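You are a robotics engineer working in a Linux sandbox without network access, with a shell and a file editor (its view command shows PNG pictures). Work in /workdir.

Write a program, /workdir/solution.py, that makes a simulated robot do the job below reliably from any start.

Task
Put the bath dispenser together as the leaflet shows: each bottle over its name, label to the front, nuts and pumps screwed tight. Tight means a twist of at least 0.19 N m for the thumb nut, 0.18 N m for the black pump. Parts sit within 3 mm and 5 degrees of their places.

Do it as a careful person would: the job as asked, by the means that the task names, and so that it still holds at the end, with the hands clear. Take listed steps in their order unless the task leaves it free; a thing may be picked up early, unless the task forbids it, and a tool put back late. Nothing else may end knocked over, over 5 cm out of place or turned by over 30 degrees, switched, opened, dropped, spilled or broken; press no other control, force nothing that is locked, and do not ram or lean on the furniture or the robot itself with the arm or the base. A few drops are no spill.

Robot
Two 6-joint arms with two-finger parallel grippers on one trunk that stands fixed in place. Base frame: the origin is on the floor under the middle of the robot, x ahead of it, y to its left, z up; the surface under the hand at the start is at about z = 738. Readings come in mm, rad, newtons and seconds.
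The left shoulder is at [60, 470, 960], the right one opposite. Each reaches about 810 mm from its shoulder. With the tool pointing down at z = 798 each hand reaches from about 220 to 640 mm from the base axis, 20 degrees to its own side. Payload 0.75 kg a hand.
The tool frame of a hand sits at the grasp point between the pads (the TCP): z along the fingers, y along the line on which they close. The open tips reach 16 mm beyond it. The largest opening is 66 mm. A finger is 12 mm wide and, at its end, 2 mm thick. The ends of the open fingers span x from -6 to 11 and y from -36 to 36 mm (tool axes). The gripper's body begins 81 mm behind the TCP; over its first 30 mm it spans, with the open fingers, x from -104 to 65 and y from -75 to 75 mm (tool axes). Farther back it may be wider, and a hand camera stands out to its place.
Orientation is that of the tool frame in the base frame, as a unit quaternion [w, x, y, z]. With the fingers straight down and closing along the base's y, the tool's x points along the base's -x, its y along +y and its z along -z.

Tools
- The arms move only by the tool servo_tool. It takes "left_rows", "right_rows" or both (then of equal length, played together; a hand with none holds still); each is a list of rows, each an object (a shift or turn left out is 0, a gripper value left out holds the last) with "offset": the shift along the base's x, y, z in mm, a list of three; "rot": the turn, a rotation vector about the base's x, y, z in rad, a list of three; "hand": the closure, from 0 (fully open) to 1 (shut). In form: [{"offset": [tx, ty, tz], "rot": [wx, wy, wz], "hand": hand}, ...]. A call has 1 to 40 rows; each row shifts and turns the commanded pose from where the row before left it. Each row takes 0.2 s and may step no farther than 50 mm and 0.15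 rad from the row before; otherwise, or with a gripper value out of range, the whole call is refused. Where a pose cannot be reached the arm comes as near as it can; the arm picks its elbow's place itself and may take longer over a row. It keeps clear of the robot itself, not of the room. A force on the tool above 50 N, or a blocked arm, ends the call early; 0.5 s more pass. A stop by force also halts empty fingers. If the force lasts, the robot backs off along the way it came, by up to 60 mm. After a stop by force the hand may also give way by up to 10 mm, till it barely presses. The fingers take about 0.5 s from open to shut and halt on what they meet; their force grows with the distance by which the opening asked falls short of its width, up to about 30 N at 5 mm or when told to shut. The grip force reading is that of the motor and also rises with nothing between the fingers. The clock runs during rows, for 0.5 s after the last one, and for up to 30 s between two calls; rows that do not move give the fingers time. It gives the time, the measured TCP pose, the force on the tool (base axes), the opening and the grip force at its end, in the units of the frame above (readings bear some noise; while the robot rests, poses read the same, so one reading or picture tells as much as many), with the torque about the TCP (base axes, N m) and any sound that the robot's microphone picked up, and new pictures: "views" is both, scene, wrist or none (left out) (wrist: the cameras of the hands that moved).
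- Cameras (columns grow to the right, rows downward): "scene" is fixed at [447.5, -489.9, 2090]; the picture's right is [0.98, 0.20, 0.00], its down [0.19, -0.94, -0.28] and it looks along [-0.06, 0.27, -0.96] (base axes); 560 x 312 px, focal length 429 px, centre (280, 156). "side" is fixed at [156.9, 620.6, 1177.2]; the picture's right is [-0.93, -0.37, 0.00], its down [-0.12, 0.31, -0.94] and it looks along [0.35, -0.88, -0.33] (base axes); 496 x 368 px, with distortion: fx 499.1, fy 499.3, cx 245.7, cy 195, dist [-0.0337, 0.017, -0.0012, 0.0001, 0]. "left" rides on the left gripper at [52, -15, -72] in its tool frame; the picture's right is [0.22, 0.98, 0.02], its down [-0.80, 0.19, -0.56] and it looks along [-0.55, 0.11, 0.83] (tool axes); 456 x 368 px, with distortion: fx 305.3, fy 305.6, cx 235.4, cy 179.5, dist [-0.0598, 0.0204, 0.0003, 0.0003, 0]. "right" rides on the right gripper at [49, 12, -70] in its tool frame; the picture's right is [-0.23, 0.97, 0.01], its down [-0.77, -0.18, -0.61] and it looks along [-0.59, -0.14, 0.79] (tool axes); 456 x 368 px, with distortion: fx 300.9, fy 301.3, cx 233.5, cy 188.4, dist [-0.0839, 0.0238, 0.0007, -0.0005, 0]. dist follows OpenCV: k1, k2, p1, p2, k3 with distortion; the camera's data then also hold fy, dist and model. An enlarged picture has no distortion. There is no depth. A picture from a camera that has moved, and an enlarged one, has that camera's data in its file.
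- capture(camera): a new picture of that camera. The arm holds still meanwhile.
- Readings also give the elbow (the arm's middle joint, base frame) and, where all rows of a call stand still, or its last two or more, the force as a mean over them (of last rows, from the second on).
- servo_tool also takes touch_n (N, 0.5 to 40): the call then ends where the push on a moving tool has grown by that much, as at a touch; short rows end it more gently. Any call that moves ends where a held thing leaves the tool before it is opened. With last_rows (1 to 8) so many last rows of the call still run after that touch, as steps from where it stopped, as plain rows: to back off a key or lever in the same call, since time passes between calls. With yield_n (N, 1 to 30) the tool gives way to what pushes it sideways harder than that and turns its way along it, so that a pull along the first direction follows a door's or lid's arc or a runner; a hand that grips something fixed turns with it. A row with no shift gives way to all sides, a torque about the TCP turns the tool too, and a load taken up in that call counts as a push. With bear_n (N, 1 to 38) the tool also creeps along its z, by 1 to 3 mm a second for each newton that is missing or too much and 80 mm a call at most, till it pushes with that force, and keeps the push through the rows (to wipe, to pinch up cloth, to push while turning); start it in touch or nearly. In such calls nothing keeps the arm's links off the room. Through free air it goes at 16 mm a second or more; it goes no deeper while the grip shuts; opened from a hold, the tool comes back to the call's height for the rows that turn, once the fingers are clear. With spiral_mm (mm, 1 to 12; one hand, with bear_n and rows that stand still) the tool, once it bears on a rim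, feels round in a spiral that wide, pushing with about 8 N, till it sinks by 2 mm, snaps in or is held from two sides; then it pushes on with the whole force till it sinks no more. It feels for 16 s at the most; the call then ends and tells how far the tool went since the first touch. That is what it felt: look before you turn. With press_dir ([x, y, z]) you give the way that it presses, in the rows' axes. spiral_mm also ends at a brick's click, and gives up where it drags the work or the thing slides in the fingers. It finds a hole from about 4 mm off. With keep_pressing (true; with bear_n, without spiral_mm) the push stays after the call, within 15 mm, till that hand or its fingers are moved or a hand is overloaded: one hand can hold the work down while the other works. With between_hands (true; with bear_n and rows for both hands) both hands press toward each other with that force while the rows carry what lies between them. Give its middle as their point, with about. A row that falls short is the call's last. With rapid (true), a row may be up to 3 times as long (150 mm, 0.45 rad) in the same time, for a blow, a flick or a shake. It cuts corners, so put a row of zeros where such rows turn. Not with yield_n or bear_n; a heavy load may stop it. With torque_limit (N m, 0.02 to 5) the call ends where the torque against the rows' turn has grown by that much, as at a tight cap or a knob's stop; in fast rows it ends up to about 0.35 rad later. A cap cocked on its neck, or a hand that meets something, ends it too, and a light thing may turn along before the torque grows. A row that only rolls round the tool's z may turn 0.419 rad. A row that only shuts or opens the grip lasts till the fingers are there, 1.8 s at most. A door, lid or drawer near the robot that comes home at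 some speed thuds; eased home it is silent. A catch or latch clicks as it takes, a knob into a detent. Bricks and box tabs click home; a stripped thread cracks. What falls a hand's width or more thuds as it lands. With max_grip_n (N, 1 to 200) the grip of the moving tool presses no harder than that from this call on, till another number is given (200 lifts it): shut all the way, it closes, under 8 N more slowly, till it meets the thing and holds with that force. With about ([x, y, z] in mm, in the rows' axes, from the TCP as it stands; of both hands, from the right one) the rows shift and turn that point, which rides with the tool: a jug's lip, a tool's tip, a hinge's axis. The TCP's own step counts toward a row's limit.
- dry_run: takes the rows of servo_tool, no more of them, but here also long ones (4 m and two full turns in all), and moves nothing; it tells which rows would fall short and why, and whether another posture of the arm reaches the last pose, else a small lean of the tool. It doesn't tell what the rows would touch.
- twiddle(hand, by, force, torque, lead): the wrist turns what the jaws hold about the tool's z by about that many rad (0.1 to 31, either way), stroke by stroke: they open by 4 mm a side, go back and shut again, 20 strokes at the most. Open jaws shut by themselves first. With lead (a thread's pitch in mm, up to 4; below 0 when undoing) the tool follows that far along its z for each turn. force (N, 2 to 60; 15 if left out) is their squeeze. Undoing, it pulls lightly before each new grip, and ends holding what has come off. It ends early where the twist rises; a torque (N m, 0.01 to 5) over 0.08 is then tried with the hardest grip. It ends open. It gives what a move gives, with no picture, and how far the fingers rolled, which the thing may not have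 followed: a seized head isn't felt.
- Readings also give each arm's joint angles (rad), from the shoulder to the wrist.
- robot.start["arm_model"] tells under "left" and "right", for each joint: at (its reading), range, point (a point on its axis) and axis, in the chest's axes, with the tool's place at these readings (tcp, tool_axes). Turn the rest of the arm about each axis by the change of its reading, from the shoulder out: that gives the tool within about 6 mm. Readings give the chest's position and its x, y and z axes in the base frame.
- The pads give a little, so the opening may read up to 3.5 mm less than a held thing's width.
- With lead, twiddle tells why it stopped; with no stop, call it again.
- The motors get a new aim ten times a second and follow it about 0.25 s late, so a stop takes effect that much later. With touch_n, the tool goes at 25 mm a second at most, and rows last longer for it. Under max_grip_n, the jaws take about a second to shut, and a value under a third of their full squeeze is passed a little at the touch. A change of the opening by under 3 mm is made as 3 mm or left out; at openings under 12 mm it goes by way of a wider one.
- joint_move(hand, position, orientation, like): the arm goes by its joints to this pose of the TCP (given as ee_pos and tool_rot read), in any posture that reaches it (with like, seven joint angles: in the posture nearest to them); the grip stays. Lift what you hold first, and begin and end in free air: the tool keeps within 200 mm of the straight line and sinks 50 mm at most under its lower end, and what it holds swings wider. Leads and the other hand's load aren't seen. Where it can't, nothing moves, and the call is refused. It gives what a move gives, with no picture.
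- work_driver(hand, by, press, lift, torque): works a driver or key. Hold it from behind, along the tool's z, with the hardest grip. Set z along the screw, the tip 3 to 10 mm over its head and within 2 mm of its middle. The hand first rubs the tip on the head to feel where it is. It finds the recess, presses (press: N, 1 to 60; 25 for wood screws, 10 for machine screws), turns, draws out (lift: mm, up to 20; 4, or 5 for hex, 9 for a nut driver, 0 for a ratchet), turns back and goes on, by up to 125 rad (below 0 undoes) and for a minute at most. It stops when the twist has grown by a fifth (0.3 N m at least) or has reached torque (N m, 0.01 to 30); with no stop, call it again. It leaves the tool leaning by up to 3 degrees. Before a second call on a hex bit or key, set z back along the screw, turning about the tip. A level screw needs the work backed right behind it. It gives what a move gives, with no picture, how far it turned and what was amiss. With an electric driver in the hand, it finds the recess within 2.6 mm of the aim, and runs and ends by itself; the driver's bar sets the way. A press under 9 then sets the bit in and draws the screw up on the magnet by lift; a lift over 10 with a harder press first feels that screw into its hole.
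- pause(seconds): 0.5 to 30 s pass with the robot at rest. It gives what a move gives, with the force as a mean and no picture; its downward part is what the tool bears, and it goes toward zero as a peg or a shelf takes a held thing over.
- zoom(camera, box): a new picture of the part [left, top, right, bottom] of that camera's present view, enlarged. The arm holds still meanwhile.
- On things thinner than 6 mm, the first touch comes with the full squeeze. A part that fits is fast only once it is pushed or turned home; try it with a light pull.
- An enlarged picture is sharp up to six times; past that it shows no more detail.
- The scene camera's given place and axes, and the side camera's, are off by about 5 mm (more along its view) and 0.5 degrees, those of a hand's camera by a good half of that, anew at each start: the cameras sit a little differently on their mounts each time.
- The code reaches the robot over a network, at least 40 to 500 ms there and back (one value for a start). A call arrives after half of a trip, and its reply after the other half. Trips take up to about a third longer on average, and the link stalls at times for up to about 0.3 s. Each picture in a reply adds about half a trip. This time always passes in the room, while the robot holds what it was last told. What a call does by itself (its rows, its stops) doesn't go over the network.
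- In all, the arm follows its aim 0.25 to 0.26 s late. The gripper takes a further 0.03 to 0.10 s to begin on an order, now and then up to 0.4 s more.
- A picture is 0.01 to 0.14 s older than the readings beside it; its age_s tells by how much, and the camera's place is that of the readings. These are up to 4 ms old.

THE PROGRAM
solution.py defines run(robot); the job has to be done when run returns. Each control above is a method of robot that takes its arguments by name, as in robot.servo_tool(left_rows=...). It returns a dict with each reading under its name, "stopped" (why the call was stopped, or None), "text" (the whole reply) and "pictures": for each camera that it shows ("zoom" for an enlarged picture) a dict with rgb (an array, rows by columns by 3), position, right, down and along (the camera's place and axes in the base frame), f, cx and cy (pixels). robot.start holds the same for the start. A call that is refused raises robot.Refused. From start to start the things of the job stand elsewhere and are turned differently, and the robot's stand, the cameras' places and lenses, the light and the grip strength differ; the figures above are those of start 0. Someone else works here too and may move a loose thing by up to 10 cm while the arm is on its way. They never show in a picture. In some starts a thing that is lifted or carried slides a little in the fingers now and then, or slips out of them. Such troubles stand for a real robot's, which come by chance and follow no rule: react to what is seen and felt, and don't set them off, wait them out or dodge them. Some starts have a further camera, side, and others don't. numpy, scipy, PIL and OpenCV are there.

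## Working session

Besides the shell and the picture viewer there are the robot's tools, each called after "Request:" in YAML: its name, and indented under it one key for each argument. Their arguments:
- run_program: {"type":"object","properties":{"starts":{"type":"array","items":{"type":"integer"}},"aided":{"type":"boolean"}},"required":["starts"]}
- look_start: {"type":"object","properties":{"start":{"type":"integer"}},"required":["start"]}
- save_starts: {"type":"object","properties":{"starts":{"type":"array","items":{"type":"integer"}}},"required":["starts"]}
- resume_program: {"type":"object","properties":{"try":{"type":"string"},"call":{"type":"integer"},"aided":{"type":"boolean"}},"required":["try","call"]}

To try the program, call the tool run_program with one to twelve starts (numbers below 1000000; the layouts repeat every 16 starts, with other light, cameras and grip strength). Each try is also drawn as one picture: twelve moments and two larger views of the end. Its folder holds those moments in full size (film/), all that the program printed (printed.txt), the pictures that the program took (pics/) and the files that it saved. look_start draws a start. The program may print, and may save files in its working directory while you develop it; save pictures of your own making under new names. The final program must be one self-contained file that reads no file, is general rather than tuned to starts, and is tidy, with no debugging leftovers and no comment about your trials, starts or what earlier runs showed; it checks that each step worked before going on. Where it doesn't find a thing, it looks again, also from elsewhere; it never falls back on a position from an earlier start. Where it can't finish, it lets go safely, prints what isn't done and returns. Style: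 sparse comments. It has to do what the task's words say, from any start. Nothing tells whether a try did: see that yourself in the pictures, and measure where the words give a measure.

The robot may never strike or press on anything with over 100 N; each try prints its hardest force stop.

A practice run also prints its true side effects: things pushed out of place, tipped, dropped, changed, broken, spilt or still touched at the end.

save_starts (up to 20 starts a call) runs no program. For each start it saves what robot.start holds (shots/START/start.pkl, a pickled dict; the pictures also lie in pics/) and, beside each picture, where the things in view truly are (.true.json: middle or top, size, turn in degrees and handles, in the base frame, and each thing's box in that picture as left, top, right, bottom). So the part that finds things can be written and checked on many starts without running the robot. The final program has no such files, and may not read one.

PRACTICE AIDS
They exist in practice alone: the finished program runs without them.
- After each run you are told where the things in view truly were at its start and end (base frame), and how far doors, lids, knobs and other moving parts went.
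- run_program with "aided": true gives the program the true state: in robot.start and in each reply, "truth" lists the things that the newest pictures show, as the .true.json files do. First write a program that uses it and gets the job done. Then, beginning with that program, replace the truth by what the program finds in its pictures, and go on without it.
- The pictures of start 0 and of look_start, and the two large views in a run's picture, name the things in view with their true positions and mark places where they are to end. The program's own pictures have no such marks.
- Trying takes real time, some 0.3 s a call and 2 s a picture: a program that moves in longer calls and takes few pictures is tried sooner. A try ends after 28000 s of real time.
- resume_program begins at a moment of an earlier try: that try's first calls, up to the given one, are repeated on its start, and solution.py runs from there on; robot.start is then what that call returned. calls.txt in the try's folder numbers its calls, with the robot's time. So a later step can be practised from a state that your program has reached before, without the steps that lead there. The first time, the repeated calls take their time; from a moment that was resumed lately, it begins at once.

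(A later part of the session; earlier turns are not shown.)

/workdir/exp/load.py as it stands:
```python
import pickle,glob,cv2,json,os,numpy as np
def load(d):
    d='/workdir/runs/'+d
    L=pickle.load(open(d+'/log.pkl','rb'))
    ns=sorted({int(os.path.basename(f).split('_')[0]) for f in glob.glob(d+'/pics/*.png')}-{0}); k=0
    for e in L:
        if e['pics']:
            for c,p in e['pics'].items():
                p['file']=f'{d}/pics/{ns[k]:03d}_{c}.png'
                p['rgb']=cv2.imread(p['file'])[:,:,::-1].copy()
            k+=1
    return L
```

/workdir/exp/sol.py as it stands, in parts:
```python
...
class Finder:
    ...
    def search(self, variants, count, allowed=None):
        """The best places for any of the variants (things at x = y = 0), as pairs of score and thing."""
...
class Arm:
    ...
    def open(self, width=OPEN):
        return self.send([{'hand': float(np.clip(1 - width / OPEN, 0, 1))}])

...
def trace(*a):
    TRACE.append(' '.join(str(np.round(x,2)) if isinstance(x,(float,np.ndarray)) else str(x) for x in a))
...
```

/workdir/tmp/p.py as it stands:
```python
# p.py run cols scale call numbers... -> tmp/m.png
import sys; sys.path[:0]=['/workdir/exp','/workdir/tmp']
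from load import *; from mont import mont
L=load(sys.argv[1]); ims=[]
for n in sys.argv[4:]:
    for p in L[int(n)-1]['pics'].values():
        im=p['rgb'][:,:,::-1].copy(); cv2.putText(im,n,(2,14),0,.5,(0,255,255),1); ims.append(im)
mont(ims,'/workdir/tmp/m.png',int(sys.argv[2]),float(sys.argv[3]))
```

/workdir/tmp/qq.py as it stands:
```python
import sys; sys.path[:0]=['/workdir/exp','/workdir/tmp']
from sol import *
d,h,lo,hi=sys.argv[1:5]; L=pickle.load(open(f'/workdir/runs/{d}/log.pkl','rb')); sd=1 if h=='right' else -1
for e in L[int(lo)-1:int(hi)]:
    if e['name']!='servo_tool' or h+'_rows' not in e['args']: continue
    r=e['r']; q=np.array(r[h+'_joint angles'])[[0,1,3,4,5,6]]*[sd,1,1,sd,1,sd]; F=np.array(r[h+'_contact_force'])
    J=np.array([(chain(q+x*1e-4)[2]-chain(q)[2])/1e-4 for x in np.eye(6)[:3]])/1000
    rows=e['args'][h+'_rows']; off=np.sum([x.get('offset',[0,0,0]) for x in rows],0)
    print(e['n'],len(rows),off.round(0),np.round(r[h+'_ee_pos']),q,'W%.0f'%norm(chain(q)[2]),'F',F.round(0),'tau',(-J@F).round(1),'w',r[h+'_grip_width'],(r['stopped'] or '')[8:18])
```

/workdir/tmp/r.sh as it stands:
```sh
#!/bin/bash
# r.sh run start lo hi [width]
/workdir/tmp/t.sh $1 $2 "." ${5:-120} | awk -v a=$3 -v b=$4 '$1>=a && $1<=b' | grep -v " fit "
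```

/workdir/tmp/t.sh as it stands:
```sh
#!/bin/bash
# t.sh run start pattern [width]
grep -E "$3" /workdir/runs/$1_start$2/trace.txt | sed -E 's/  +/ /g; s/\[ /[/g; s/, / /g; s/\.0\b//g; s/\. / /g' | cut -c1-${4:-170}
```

View /workdir/tmp/m1.png

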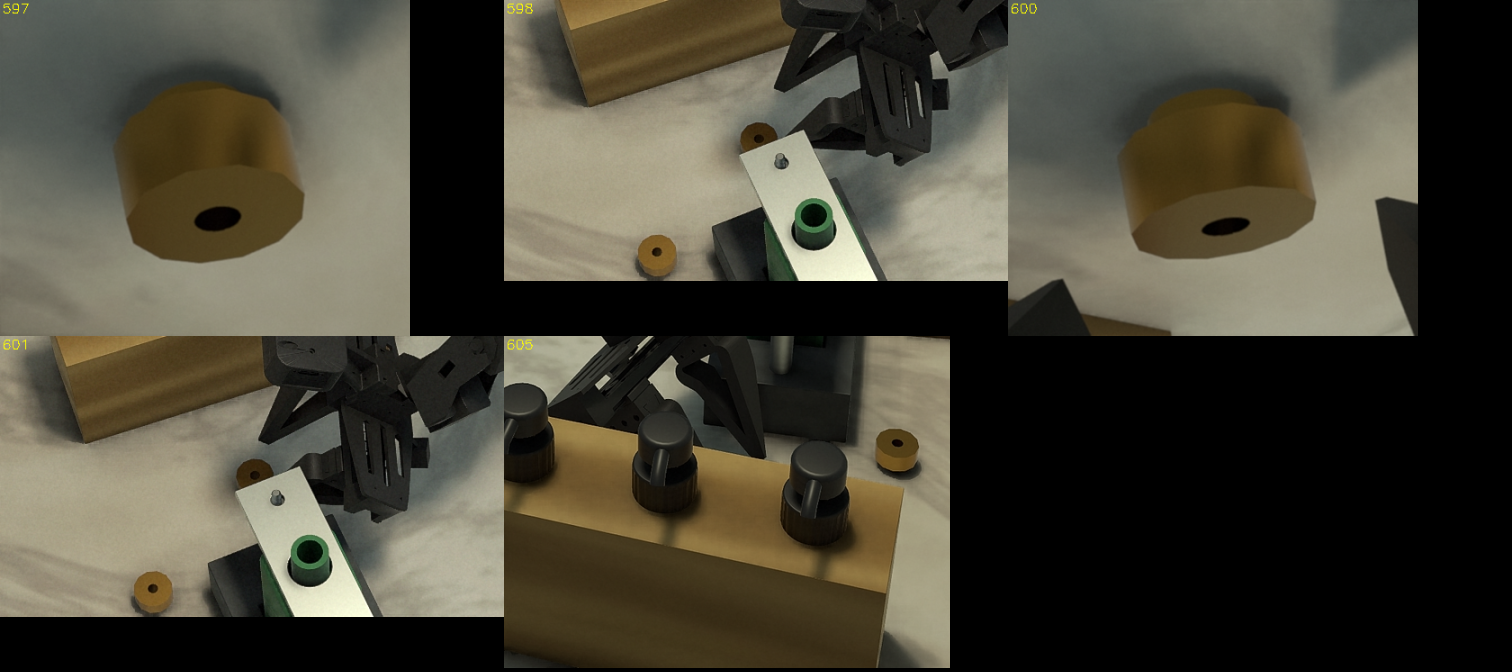

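View /workdir/tmp/m.png

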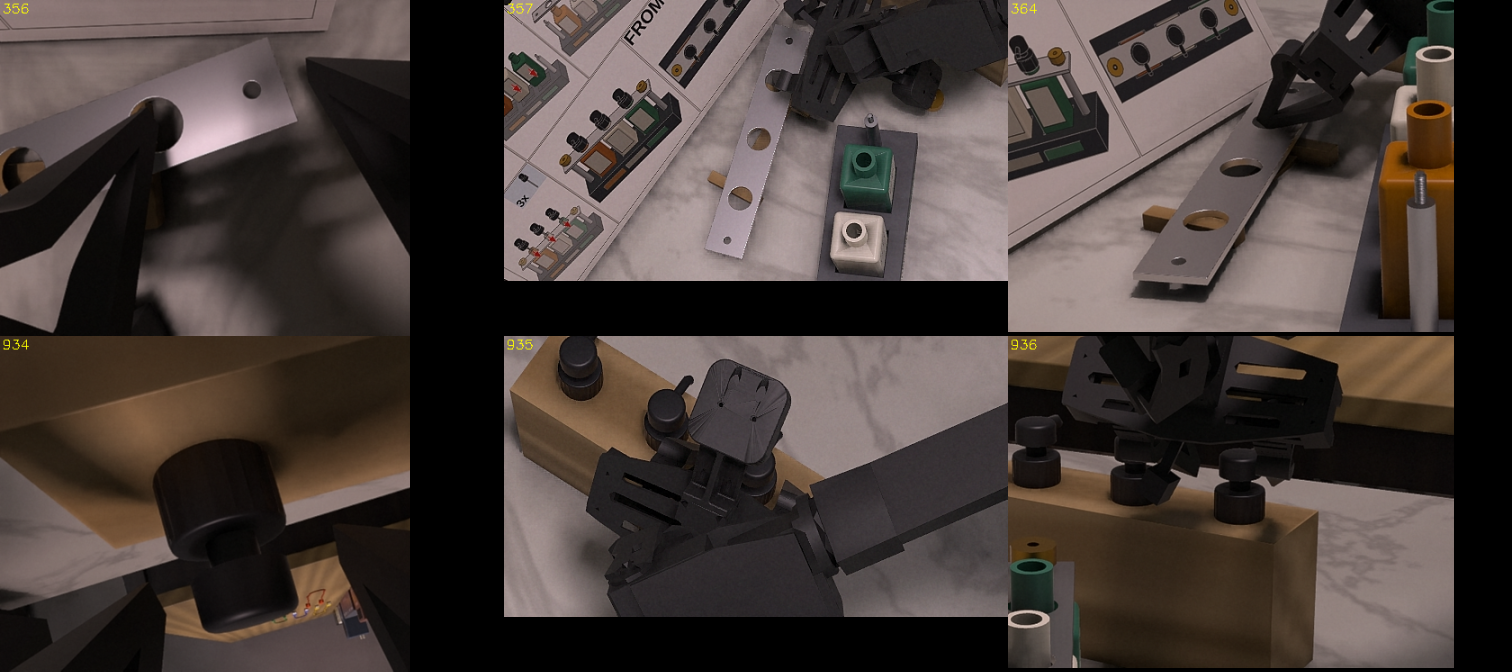

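```bash
cd /workdir && tmp/r.sh 036 1027 650 705 140 | grep -v "  fit\|check\|settle" | head -60; python3 tmp/p.py 036_start1027 3 0.9 656 659 661 695 703 705
```

```text
652 1048 gripped nut 24.2 24.24 [-0.8 -0.4 1.2 0.2 -0.4 -0.1]
655 1050 locate nut 0.87 [0.5 1 -0 0.1 -0 -0 ]
655 1050 LOW 16
658 1055 locate nut 0.93 [0.2 0 0.1 -0.2 0.1 -0 ]
660 1055 locate stand 0.66 [-0 -0 0 0 -0 -0.]
663 1061 lower 3 owed 4.5 [-5.2 -3.7 5.2]
664 1062 lower 3 owed 9 [-8.9 -7.6 9.3]
664 1062 PECK nut 4.5 False [-1.1 0.4 0.7 0.5 -0 -0.1]
667 1063 locate nut 0.94 [-0 0.1 -0.1 0.3 -0.2 0 ]
669 1063 locate stand 0.68 [-0 0 0 0 -0 0.]
674 1071 lower 2.7 owed 2.2 [-1.5 -0.3 3.6]
675 1072 lower 2.6 owed 6.2 [-5 -4.2 7.4]
676 1074 lower 1.9 owed 9.6 [-5 -4.4 11.3]
676 1074 PECK nut 4.5 False [1.2 3.3 -0.4 0.7 -0 -0.1]
679 1075 locate nut 0.95 [-0.1 -0.3 0 -4.5 1.6 0 ]
681 1075 locate stand 0.65 [0 0 -0 0 -0 0.]
685 1082 lower 2.8 owed 2.1 [-3.6 -2.4 1.3]
686 1084 lower 2.3 owed 5.9 [-8.6 -7.4 4.4]
687 1085 lower 1.9 owed 9.5 [-8.3 -7.1 8.7]
687 1085 PECK nut 4.5 False [0.8 1.5 -0.3 0.4 0 0.2]
690 1086 locate nut 0.95 [-0.2 -0.6 0.2 -0.7 0.2 -0 ]
692 1086 locate stand 0.66 [0.1 -0.1 0.1 0 -0 -0 ]
695 1092 lower 2 owed 1 [-6.3 -6.2 1.9]
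696 1093 lower 2 owed 5 [-7.7 -7.6 5.6]
697 1094 lower 1.9 owed 8.9 [-8.9 -8.1 9.2]
698 1095 lower -1.3 owed 9.7 [-5.7 -5.8 10.8]
698 1095 PECK nut 4.5 True [-1.3 -0 -3.6 -0.1 0.1 0.5]
699 1096 lower 12.9 owed 8.1 [1.5 1.5 10.5]
699 1096 SEATED nut [-2.7 0.4 0.9 -0.2 0.1 0.4]
704 1101 locate nut 0 LOST
704 1101 TROUBLE in carry the nut did not stay as it was put
704 1101 TROUBLE the nut did not stay as it was put
705 1101 spy pic#289 []
```

```bash
cd /workdir && tmp/r.sh 036 1031 413 600 140 | grep  "PECK\|locate plate\|gripped\|SEATED" | head -48; tmp/r.sh 036 1031 186 204 140 | grep -v "  fit\|check\|label"; python3 tmp/qq.py 036_start1031 left 192 202
```

```text
417 708 locate plate 0.55 [-1.6 -0 -0 0 0 0.1]
420 710 locate plate 0.53 [0.1 0.1 -0 0 0 -0.1]
423 714 gripped plate 42.5 43.01 [0.3 1.6 0.2 -0.2 -0 -0.1]
426 716 locate plate 0.68 [-2.7 0.6 -11.8 0.4 16 0.6]
429 723 locate plate 0.64 [-1.8 -0.5 7.6 -0.6 -12.2 -1.1]
437 732 PECK plate 27.1 False [1.6 -1.5 -0.6 -0.2 -0.5 -0.3]
440 734 locate plate 0.69 [-0.5 -0 0.2 0.2 0.1 0.1]
452 746 PECK plate 27.1 False [0.9 -0.3 -1 -0.2 -0.2 -0.4]
455 747 locate plate 0.64 [0.3 -0.1 0.1 -0 0.4 -0.1]
462 754 PECK plate 27.1 False [0.6 1.5 -0 -0.1 -1 0.2]
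465 755 locate plate 0.64 [0.7 0.1 -0.2 0.2 0.5 0 ]
472 763 PECK plate 27.1 False [1.8 0.4 0.4 -0.2 -1.3 0.1]
475 764 locate plate 0.67 [0.3 0 -0.7 -0 0.8 -0 ]
481 770 PECK plate 27.1 False [1.2 1.7 0 -0.2 -0.9 0.4]
484 772 locate plate 0.65 [1.1 -0.2 -0.2 -0.1 0.5 0 ]
491 779 PECK plate 27.1 False [0.1 0.6 0.1 0 -1.2 0.2]
494 780 locate plate 0.67 [0.7 0.1 -0.7 -0.1 1.2 0 ]
502 789 PECK plate 27.1 False [1.5 0.4 0 -0.3 -0.6 -0.1]
505 790 locate plate 0.67 [1.4 0.1 -0.3 -0.2 0.6 0 ]
516 801 PECK plate 27.1 False [2 0.4 0.4 -0.4 -0.9 0.4]
519 802 locate plate 0.68 [1 -0.1 -0.7 -0.1 0.7 -0 ]
525 809 PECK plate 27.1 False [1.1 0.9 -0.1 0 -0.5 0.4]
528 810 locate plate 0.69 [0.6 -0 -0.4 -0 0.4 0 ]
536 819 PECK plate 27.1 False [-0.4 -0.1 -0.9 -0.1 -0.3 0.4]
539 820 locate plate 0.75 [-1.5 0.3 -8.5 0.1 10.2 0.1]
548 830 PECK plate 27.1 False [0.1 1.6 -0.4 -0.1 -0.7 0.4]
551 832 locate plate 0.66 [0.7 0 0 0 0.9 0.1]
560 840 PECK plate 27.1 False [0.8 0.7 -0.1 -0.2 -0.6 0 ]
563 842 locate plate 0.67 [0.1 0.2 -0.1 0.1 0.6 -0 ]
572 851 PECK plate 27.1 False [0.3 -0.3 0.3 -0.3 -0.6 -0.2]
575 852 locate plate 0.69 [0.3 -0.1 -0.9 0.3 0.8 -0.1]
582 859 PECK plate 27.1 False [1 0.9 0.6 -0.3 -1.4 0.4]
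586 866 locate plate 0.71 [-0.2 -0.6 5.3 0.2 -6 -0.2]
590 872 SEATED plate [-2 1.2 -2.6 -0.8 -0.3 0.8]
595 877 locate plate 0.52 [-1.4 0.2 -0 0 -0 0.8]
189 326 locate bottle 0.67 [0.9 -0.6 -0.1 -0.3 0.3 -0.1]
191 326 locate stand 0.76 [0.1 -0.2 0 -0 -0 0.2]
191 326 settle 3.7 -7.5
192 328 settle 2.2 3.5
193 329 settle 1.4 1.1
194 330 settle 0.8 -3.2
195 332 settle 2.3 -2.9
196 333 settle 1.5 6.3
197 334 settle 4.4 4.2
198 335 settle 1.6 1
199 336 !! stopped in row 2 (left hand): the force on the tool passed its limit at 50 N (the readings are from after the stop); the commande
200 337 settle 2 4.2
201 338 settle 2 -6.2
203 340 lower 1.3 owed 1.4 [-0.2 -1.8 0.2]
204 341 lower -4.4 owed 0 [-22.3 11.9 -4.3]
204 341 PECK bottle 25.2 True [-0.8 -2.7 -8.4 -2.5 0.9 -0.6]
192 2 [  1.  -2. -12.] [546.  58. 884.] [-0.53  1.03  0.59 -0.6   1.33  1.25] W594 F [-23.  14.  -4.] tau [-0.1  0.2 -1.5] w 47.1 
193 2 [ 2. -2.  7.] [547.  58. 886.] [-0.53  1.04  0.57 -0.6   1.33  1.24] W595 F [-14.   8.  -5.] tau [ 0.3 -1.3 -1.6] w 47.1 
194 2 [-1. -1. 16.] [547.  57. 890.] [-0.53  1.04  0.56 -0.6   1.35  1.24] W596 F [ -7.   4. -10.] tau [ 0.2 -4.9 -3. ] w 47.1 
195 3 [ 1. -1.  5.] [548.  57. 890.] [-0.53  1.04  0.56 -0.6   1.34  1.24] W596 F [ 31. -18.  -6.] tau [-0.1 -7.1 -1.6] w 47.1 
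196 3 [-2.  1. -3.] [546.  58. 881.] [-0.53  1.04  0.59 -0.6   1.32  1.24] W594 F [ 34. -21. -10.] tau [ 0.5 -9.1 -2.2] w 47.1 
197 2 [0. 0. 9.] [544.  57. 883.] [-0.53  1.04  0.58 -0.6   1.34  1.24] W594 F [ 16.  -9. -14.] tau [ -0.2 -10.1  -4.1] w 47.1 
198 2 [4. 1. 4.] [546.  57. 886.] [-0.53  1.04  0.57 -0.59  1.34  1.24] W595 F [ 18. -11. -14.] tau [ -0.1 -10.2  -4. ] w 47.1 
199 2 [-1.  0. -3.] [545.  57. 885.] [-0.53  1.04  0.58 -0.59  1.33  1.25] W595 F [ 4. -3. -0.] tau [ 0.1 -0.5  0. ] w 47.1 in row 2 (
200 2 [ 1. -0.  5.] [545.  57. 883.] [-0.53  1.04  0.58 -0.6   1.33  1.24] W595 F [11. -6. -3.] tau [ 0.  -2.7 -0.6] w 47.1 
201 2 [ 3. -1. 31.] [547.  56. 893.] [-0.53  1.04  0.55 -0.6   1.35  1.23] W596 F [ 34. -20.  -8.] tau [-0.1 -8.3 -2.1] w 47.1 
202 4 [ -2.   2. -10.] [546.  58. 885.] [-0.53  1.04  0.58 -0.6   1.33  1.25] W595 F [ 34. -19.  -8.] tau [-0.1 -8.1 -1.9] w 47.1 
```

```bash
cd /workdir && cp tmp/m.png tmp/m1.png; ls tmp/*.py | tr '\n' ' '; grep -n "fits.pkl" tmp/*.py | head; tmp/r.sh 036 1031 647 695 140 | grep  "PECK\|locate plate\|gripped\|SEATED"; tmp/r.sh 036 1031 429 463 140 | grep  "lower\|PECK\|locate stand"
```

```text
tmp/conf.py tmp/db.py tmp/dbg.py tmp/det.py tmp/e.py tmp/e1.py tmp/e2.py tmp/e3.py tmp/e4.py tmp/e5.py tmp/e6.py tmp/e7.py tmp/e8.py tmp/ed.py tmp/edit1.py tmp/edit2.py tmp/edit3.py tmp/g.py tmp/gp.py tmp/hue.py tmp/ih.py tmp/ih10.py tmp/ih2.py tmp/ih3.py tmp/ih4.py tmp/ih5.py tmp/ih6.py tmp/ih7.py tmp/ih8.py tmp/ih9.py tmp/lab.py tmp/lab2.py tmp/lay.py tmp/lf.py tmp/lf2.py tmp/map.py tmp/mem.py tmp/mk13.py tmp/mont.py tmp/mv.py tmp/nn.py tmp/nut.py tmp/ov.py tmp/ovl.py tmp/p.py tmp/pk.py tmp/pk2.py tmp/pl.py tmp/pl2.py tmp/pl3.py tmp/pl4.py tmp/pl5.py tmp/pl6.py tmp/pl7.py tmp/pl8.py tmp/plan.py tmp/pm.py tmp/q.py tmp/qq.py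 tmp/rest.py tmp/rf.py tmp/right.py tmp/rs.py tmp/rs2.py tmp/rs3.py tmp/rs4.py tmp/rs5.py tmp/show.py tmp/sl.py tmp/st.py tmp/st2.py tmp/st3.py tmp/st4.py tmp/sw.py tmp/sys2.py tmp/sys3.py tmp/sysid.py tmp/tau.py tmp/tb.py tmp/tr.py tmp/trk.py tmp/tt.py tmp/w.py tmp/w2.py tmp/x.py tmp/gp.py:6:    L=pickle.load(open(d+'/log.pkl','rb')); F,_=pickle.load(open(d+'/fits.pkl','rb')); peck=False
tmp/ih.py:5:    try: F,V=pickle.load(open(d+'/fits.pkl','rb'))
tmp/ih5.py:5:  F,V=pickle.load(open(d+'/fits.pkl','rb')); ns=[n for n,g in itertools.groupby([f for f in F if f['spread'][1]==0.3],key=lambda f:f['n']) if max(f['r'][0] for f in g)<.52]
tmp/ih9.py:6:  try: F,V=pickle.load(open(d+'/fits.pkl','rb'))
tmp/pk2.py:4:    L=pickle.load(open(f'runs/023_start{s}/log.pkl','rb')); F,_=pickle.load(open(f'runs/023_start{s}/fits.pkl','rb')); print('==',s)
tmp/rf.py:5:        s.L=load(d); s.F,s.V=pickle.load(open(f'/workdir/runs/{d}/fits.pkl','rb'))
651 1066 locate plate 0.89 [0 0.2 -0.2 0 -0 0 ]
654 1068 locate plate 0.9 [-0 -0 -0 0 -0 -0.]
658 1074 gripped plate 42.5 43.01 [-0.6 2.5 -1.1 -0.2 -0.6 -0.4]
661 1076 locate plate 0.89 [-0.3 0.7 0.6 0.9 -0.3 -1.1]
664 1086 locate plate 0.81 [0.3 -0.1 -0.3 0.1 -0.1 -0.1]
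672 1093 PECK plate 27.1 True [0.2 2.3 -5.8 0.6 0 -0.2]
674 1093 locate plate 0.8 [-0.1 0.3 -0.2 0.1 -0.2 0.1]
679 1097 PECK plate 15 True [-0 0.8 -7.1 0.7 -0.3 0 ]
681 1099 SEATED plate [0.9 1.1 -0.9 1.2 -0.2 -0.1]
686 1104 locate plate 0.71 [1.1 1.2 -0.1 0 -0 0.2]
431 723 locate stand 0.83 [0.1 0.1 0 0 -0 -0 ]
435 730 lower 3.5 owed 1.5 [-4.4 1.7 4 ]
436 731 lower 3 owed 6 [-17 9.5 6 ]
437 732 lower 2.9 owed 10.4 [-0.1 1.6 8.8]
437 732 PECK plate 27.1 False [1.6 -1.5 -0.6 -0.2 -0.5 -0.3]
442 734 locate stand 0.82 [0.1 0.1 0 0 -0 -0.1]
450 744 lower 5.4 owed 2.1 [-14.4 8 0.4]
451 745 lower 2.9 owed 6.5 [-19 10.3 2.7]
452 746 lower 2.8 owed 10.8 [-3.1 2 5.8]
452 746 PECK plate 27.1 False [0.9 -0.3 -1 -0.2 -0.2 -0.4]
457 747 locate stand 0.82 [-0.1 0 0 0 -0 -0 ]
460 752 lower 3.5 owed 2.7 [4.3 -2 5.1]
461 753 lower 3.5 owed 7.7 [-17.1 9.8 5.3]
462 754 lower 3.1 owed 12.3 [-16.6 9.7 7.6]
462 754 PECK plate 27.1 False [0.6 1.5 -0 -0.1 -1 0.2]
```

View /workdir/tmp/m1.png

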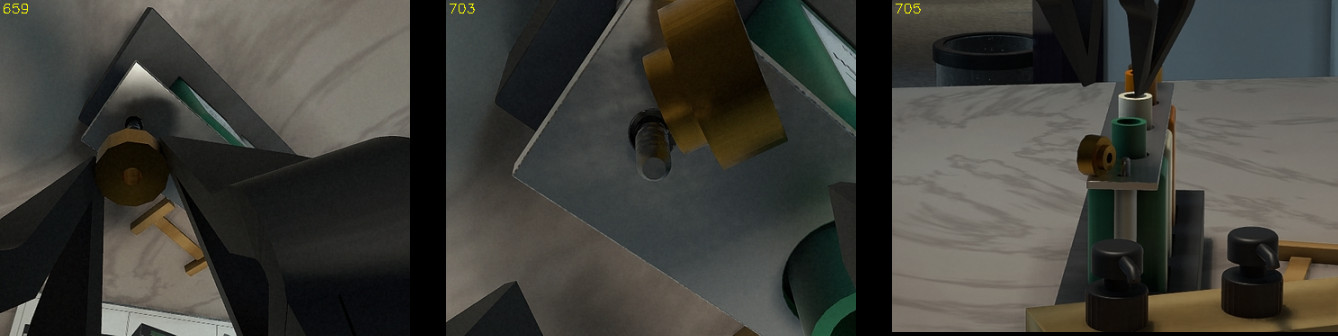

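```bash
cd /workdir && cat tmp/rf.py | head -50; python3 tmp/p.py 036_start1031 3 1.0 438 439 441 442 662 663
```

```text
import sys; sys.path[:0]=['/workdir/exp','/workdir/tmp']
from off import *; from load import load; from mont import mont
class Run:
    def __init__(s,d):
        s.L=load(d); s.F,s.V=pickle.load(open(f'/workdir/runs/{d}/fits.pkl','rb'))
    def view(s,n):
        v=View(list(s.L[n-1]['pics'].values())[0]); v.T=s.V[n]['T']; v.name=s.V[n]['name']; v.valid=np.unpackbits(s.V[n]['valid'])[:v.valid.size].reshape(v.valid.shape); return v
    def fits(s,n): return [f for f in s.F if f['n']==n]
    def get(s,f): return Thing(f['kind'],f['T'],f['k']),[s.view(n) for n in f['views']],[Thing(k,T,f['k']) for k,T in f['others']]
def draw(v,things,others=[],cols=((0,255,0),(0,0,255),(255,0,0)),up=1):
    im=cv2.resize(v.rgb[:,:,::-1].copy(),None,fx=up,fy=up)
    for t,c in zip(things,cols):
        p,_=seen_edges(v,t,others)
        for u in (v.pixels(p)+.5)*up-.5: cv2.circle(im,tuple(u.round().astype(int)),1,c,-1)
    return im
```

View /workdir/tmp/m.png

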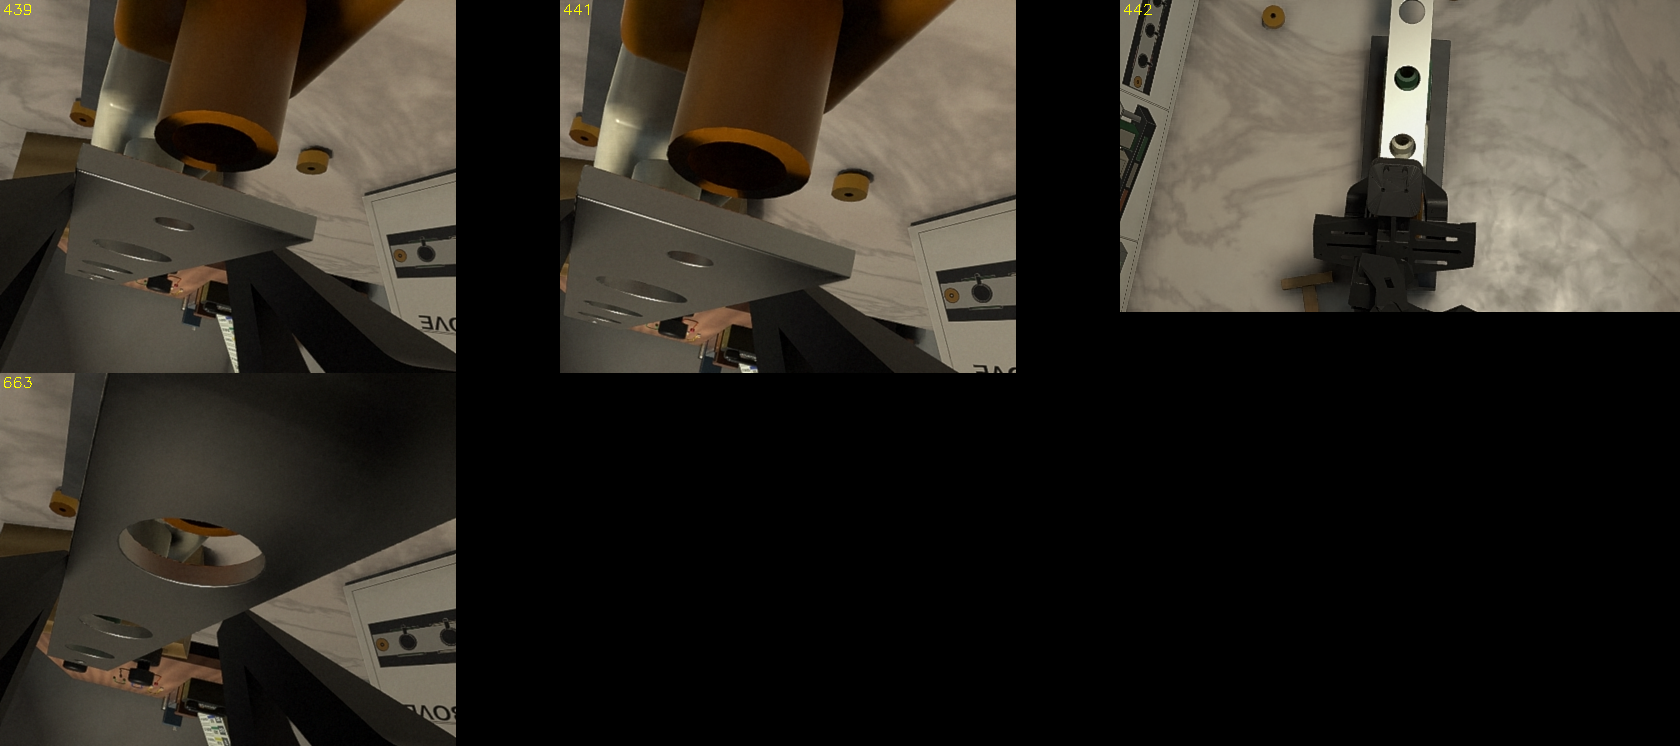

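```bash
cd /workdir && cat > tmp/pks.py <<'EOF'
import sys,glob,re,collections,numpy as np
R=collections.defaultdict(list)
for run in sys.argv[1:]:
  for f in sorted(glob.glob(f'runs/{run}_start*/trace.txt')):
    low=[]
    for l in open(f):
        m=re.search(r'lower (\S+) owed (\S+)',l)
        if m: low.append(float(m[2]))
        m=re.search(r'PECK (\w+) (\S+) (\w+) \[(.*)\]',l)
        if m:
            v=np.array(m[4].split(),float); R[m[1],m[2]].append((m[3]=='True',np.hypot(*v[:2]),max(low or [0]),f[5:18],l.split()[0]))
        if 'PECK' in l or 'SEATED' in l or 'gripped' in l: low=[]
for k,v in R.items():
    ok=np.array([x[0] for x in v]); d=np.array([x[1] for x in v])
    print(k,len(v),'fail',(~ok).sum(),'off ok',np.percentile(d[ok],[50,90]).round(1),'off fail',np.percentile(d[~ok],[10,50,90]).round(1) if (~ok).any() else '')
print([x[1:] for x in R['nut','4.5'] if not x[0]].__repr__().replace('np.float64','')[:1500])
print('pressed passes',[(round(x[2],1),x[3],x[4]) for x in R['nut','4.5'] if x[0] and x[2]>4])
EOF
python3 tmp/pks.py 030 036
```

```text
('bottle', '25.2') 72 fail 5 off ok [1.4 2.5] off fail [1.5 3.5 4.4]
('plate', '27.1') 43 fail 22 off ok [1.4 2.4] off fail [0.6 1.7 2.7]
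('plate', '15.0') 23 fail 2 off ok [1.2 1.9] off fail [1.9 1.9 2. ]
('nut', '4.5') 55 fail 12 off ok [0.6 1.1] off fail [1.3 1.7 3.4]
('pump', '99.1') 63 fail 0 off ok [1.1 2. ] off fail 
('pump', '10.6') 64 fail 1 off ok [1.4 2.6] off fail [0.9 0.9 0.9]
[((4.110960958218893), 10.8, '030_start1012', '658'), ((1.252996408614167), 12.5, '030_start1016', '638'), ((1.1704699910719627), 9.0, '036_start1027', '664'), ((3.5114099732158874), 9.6, '036_start1027', '676'), ((1.7), 9.5, '036_start1027', '687'), ((1.8357559750685821), 10.7, '036_start1027', '831'), ((1.6643316977093237), 13.1, '036_start1031', '975'), ((1.3416407864998738), 11.7, '036_start1031', '985'), ((2.0248456731316584), 13.1, '036_start1031', '996'), ((1.5297058540778354), 13.1, '036_start1031', '1005'), ((2.3021728866442674), 11.9, '036_start1031', '1014'), ((1.3601470508735445), 11.7, '036_start1031', '1023')]
pressed passes [(4.5, '030_start1010', '648'), (7.3, '030_start1011', '406'), (4.9, '030_start1012', '665'), (5.9, '030_start1013', '435'), (6.4, '030_start1014', '579'), (4.7, '036_start1026', '440'), (9.7, '036_start1027', '698'), (5.9, '036_start1031', '1032')]
```

```bash
cd /workdir && tmp/r.sh 036 1027 660 698 100 | grep "settle\|PECK"; python3 tmp/qq.py 036_start1027 right 669 677;  tmp/r.sh 036 1031 949 1033 110 | grep "settle\|PECK\|locate nut\|lower\|gripped" | head -70
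```

```text
660 1055 settle 2 -12.3
661 1058 settle 1.6 -1.8
662 1059 settle 0.4 1.9
664 1062 PECK nut 4.5 False [-1.1 0.4 0.7 0.5 -0 -0.1]
669 1063 settle 3.2 -1
670 1066 settle 0.8 -3.6
671 1068 settle 1.7 -0.9
672 1069 settle 2.1 -0
673 1070 settle 1 -0.2
676 1074 PECK nut 4.5 False [1.2 3.3 -0.4 0.7 -0 -0.1]
681 1075 settle 3.6 -1.1
682 1079 settle 1.5 -3.3
683 1080 settle 1 -0.5
684 1081 settle 0.4 -0.5
687 1085 PECK nut 4.5 False [0.8 1.5 -0.3 0.4 0 0.2]
692 1086 settle 2.3 -1.9
693 1089 settle 2.2 -0.3
694 1090 settle 0.8 -0.8
698 1095 PECK nut 4.5 True [-1.3 -0 -3.6 -0.1 0.1 0.5]
670 2 [  4.  -1. -13.] [ 450. -172.  910.] [ 0.69  0.5   1.36 -0.09  1.24  0.01] W505 F [-12.  -8.  -0.] tau [-0.5  1.9 -1.3] w 24.2 
671 2 [-2. -1. -7.] [ 451. -171.  907.] [ 0.69  0.51  1.36 -0.09  1.23  0.  ] W506 F [-2. -2.  3.] tau [0.1 1.8 0.5] w 24.2 
672 2 [-1. -1.  9.] [ 449. -173.  906.] [ 0.69  0.51  1.36 -0.09  1.25  0.  ] W506 F [-3. -3. -5.] tau [ 0.1 -1.7 -1.7] w 24.2 
673 2 [2. 2. 4.] [ 451. -171.  906.] [ 0.69  0.51  1.36 -0.09  1.24  0.  ] W506 F [ 8.  6. -3.] tau [ 0.1 -3.   0.1] w 24.2 
674 3 [ -2.  -1. -21.] [ 452. -171.  900.] [ 0.69  0.52  1.37 -0.09  1.23  0.  ] W505 F [-2. -0.  4.] tau [-0.3  1.9  0.9] w 24.2 
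675 2 [-0. -0. -4.] [ 452. -171.  900.] [ 0.69  0.52  1.37 -0.09  1.23  0.  ] W505 F [-5. -4.  7.] tau [0.  4.5 1.5] w 24.2 
676 2 [-0. -0. -4.] [ 452. -170.  900.] [ 0.69  0.52  1.36 -0.09  1.23  0.  ] W506 F [-5. -4. 11.] tau [0.1 6.4 2.6] w 24.2 
677 3 [ 3.  3. 35.] [ 451. -171.  907.] [ 0.69  0.51  1.35 -0.09  1.25  0.  ] W508 F [ 1. -1. -7.] tau [ 0.5 -3.5 -2. ] w 24.2 
954 1541 locate nut 0.76 [-0.4 -0.3 0 0 -0 -3.3]
957 1542 locate nut 0.85 [-0.1 0.1 0 0 0 -0.9]
957 1542 settle 3.9 -12.4
958 1544 settle 0.7 -1.3
958 1544 settle 1.7 -9.3
959 1545 settle 3.2 0.5
960 1546 settle 0.7 1
961 1547 gripped nut 24.2 24.44 [-1.5 1.3 0.8 -0.3 -0.1 0.1]
964 1548 locate nut 0.97 [-0.6 -0.1 0.2 -0.1 0.7 0 ]
968 1566 locate nut 0.96 [0.1 -0.1 0.1 0.1 -0.5 0 ]
970 1566 settle 1.1 -15.1
971 1569 settle 2.5 0.9
972 1570 settle 0.4 2.1
973 1571 lower 3 owed 4.5 [-16.1 -8.8 1.3]
974 1572 lower 2.8 owed 8.8 [-13.9 -8.7 5.1]
975 1573 lower 2.7 owed 13.1 [-9.7 -5.9 10.4]
975 1573 PECK nut 4.5 False [1.4 -0.9 0.6 -0.4 -0.5 0.1]
978 1574 locate nut 0.95 [-0.3 -0.3 0.3 0.2 -0.2 0 ]
980 1574 settle 0.9 -5.1
981 1576 settle 1.1 -0.1
982 1577 settle 0.5 -0.6
983 1578 lower 3.2 owed 2.5 [-17.5 -9.5 0 ]
984 1579 lower 3.2 owed 7.2 [-0.8 -1.5 5.1]
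985 1580 lower 3 owed 11.7 [-16.6 -10.1 8.5]
985 1580 PECK nut 4.5 False [0.6 -1.2 0.8 -0.1 -0.1 0.2]
988 1582 locate nut 0.94 [0.5 0.3 0.2 -0.2 0.5 -0 ]
990 1582 settle 2.4 -2.8
991 1583 settle 1.5 -1.5
992 1584 settle 1 3.9
993 1585 settle 0.7 -1.4
994 1586 lower 5 owed 3.4 [-14.3 -7 0.2]
995 1588 lower 3.4 owed 8.4 [3.1 0.5 6.8]
996 1589 lower 3.2 owed 13.1 [-13.7 -7.5 6.9]
996 1589 PECK nut 4.5 False [-0.7 -1.9 1 -0.1 -0.2 -0.1]
999 1590 locate nut 0.95 [0.2 -0.1 0.7 0.1 -0.3 0 ]
1001 1590 settle 4.9 -6.7
1002 1592 settle 0.4 -0.8
1003 1594 lower 4 owed 3.1 [-9.7 -4.6 5 ]
1004 1595 lower 4 owed 8.5 [-10.3 -6.6 9.5]
1005 1596 lower 3.1 owed 13.1 [-1.5 -3.1 14 ]
1005 1596 PECK nut 4.5 False [1.5 -0.3 0.9 -0.4 -0.6 -0.2]
1008 1597 locate nut 0.77 [0.2 0.3 0 -0.2 0.4 -0 ]
1010 1597 settle 4.6 -2.6
1011 1598 settle 0.2 -1.3
1012 1600 lower 3.6 owed 2.1 [-18.2 -9.2 -0.2]
1013 1601 lower 3.5 owed 7.1 [-15.4 -7.6 3.2]
1014 1602 lower 3.4 owed 11.9 [-15.8 -8.5 6.4]
1014 1602 PECK nut 4.5 False [1.3 -1.9 1.2 -0.3 -0.7 0.1]
1017 1603 locate nut 0.82 [-0.5 -0.2 -0.5 -0.1 0.7 0 ]
1019 1603 settle 2.7 -5.1
1020 1605 settle 0.5 0.2
1021 1606 lower 3.1 owed 3 [1.6 0.1 6.4]
1022 1607 lower 2.9 owed 7.4 [-12.6 -6.8 7.8]
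1023 1608 lower 2.8 owed 11.7 [-13.5 -6.7 10.4]
1023 1608 PECK nut 4.5 False [0.8 -1.1 0.6 -0.5 -0.3 0.1]
1026 1609 locate nut 0.83 [0.2 -0.2 -0.2 -0 1 0 ]
1028 1609 settle 2.4 -2.3
1029 1612 settle 0.6 -0.1
1030 1613 lower 2.7 owed 2.5 [6.7 2.1 5.6]
1031 1614 lower 1.9 owed 5.9 [-11.4 -5.3 5.7]
1032 1615 lower -2.5 owed 5.5 [11.6 6.1 9.4]
1032 1615 PECK nut 4.5 True [0.5 -0.5 -4.7 -0.1 -0.5 -0.1]
1033 1616 lower 11.4 owed 7.7 [3.1 1.1 9.5]
```

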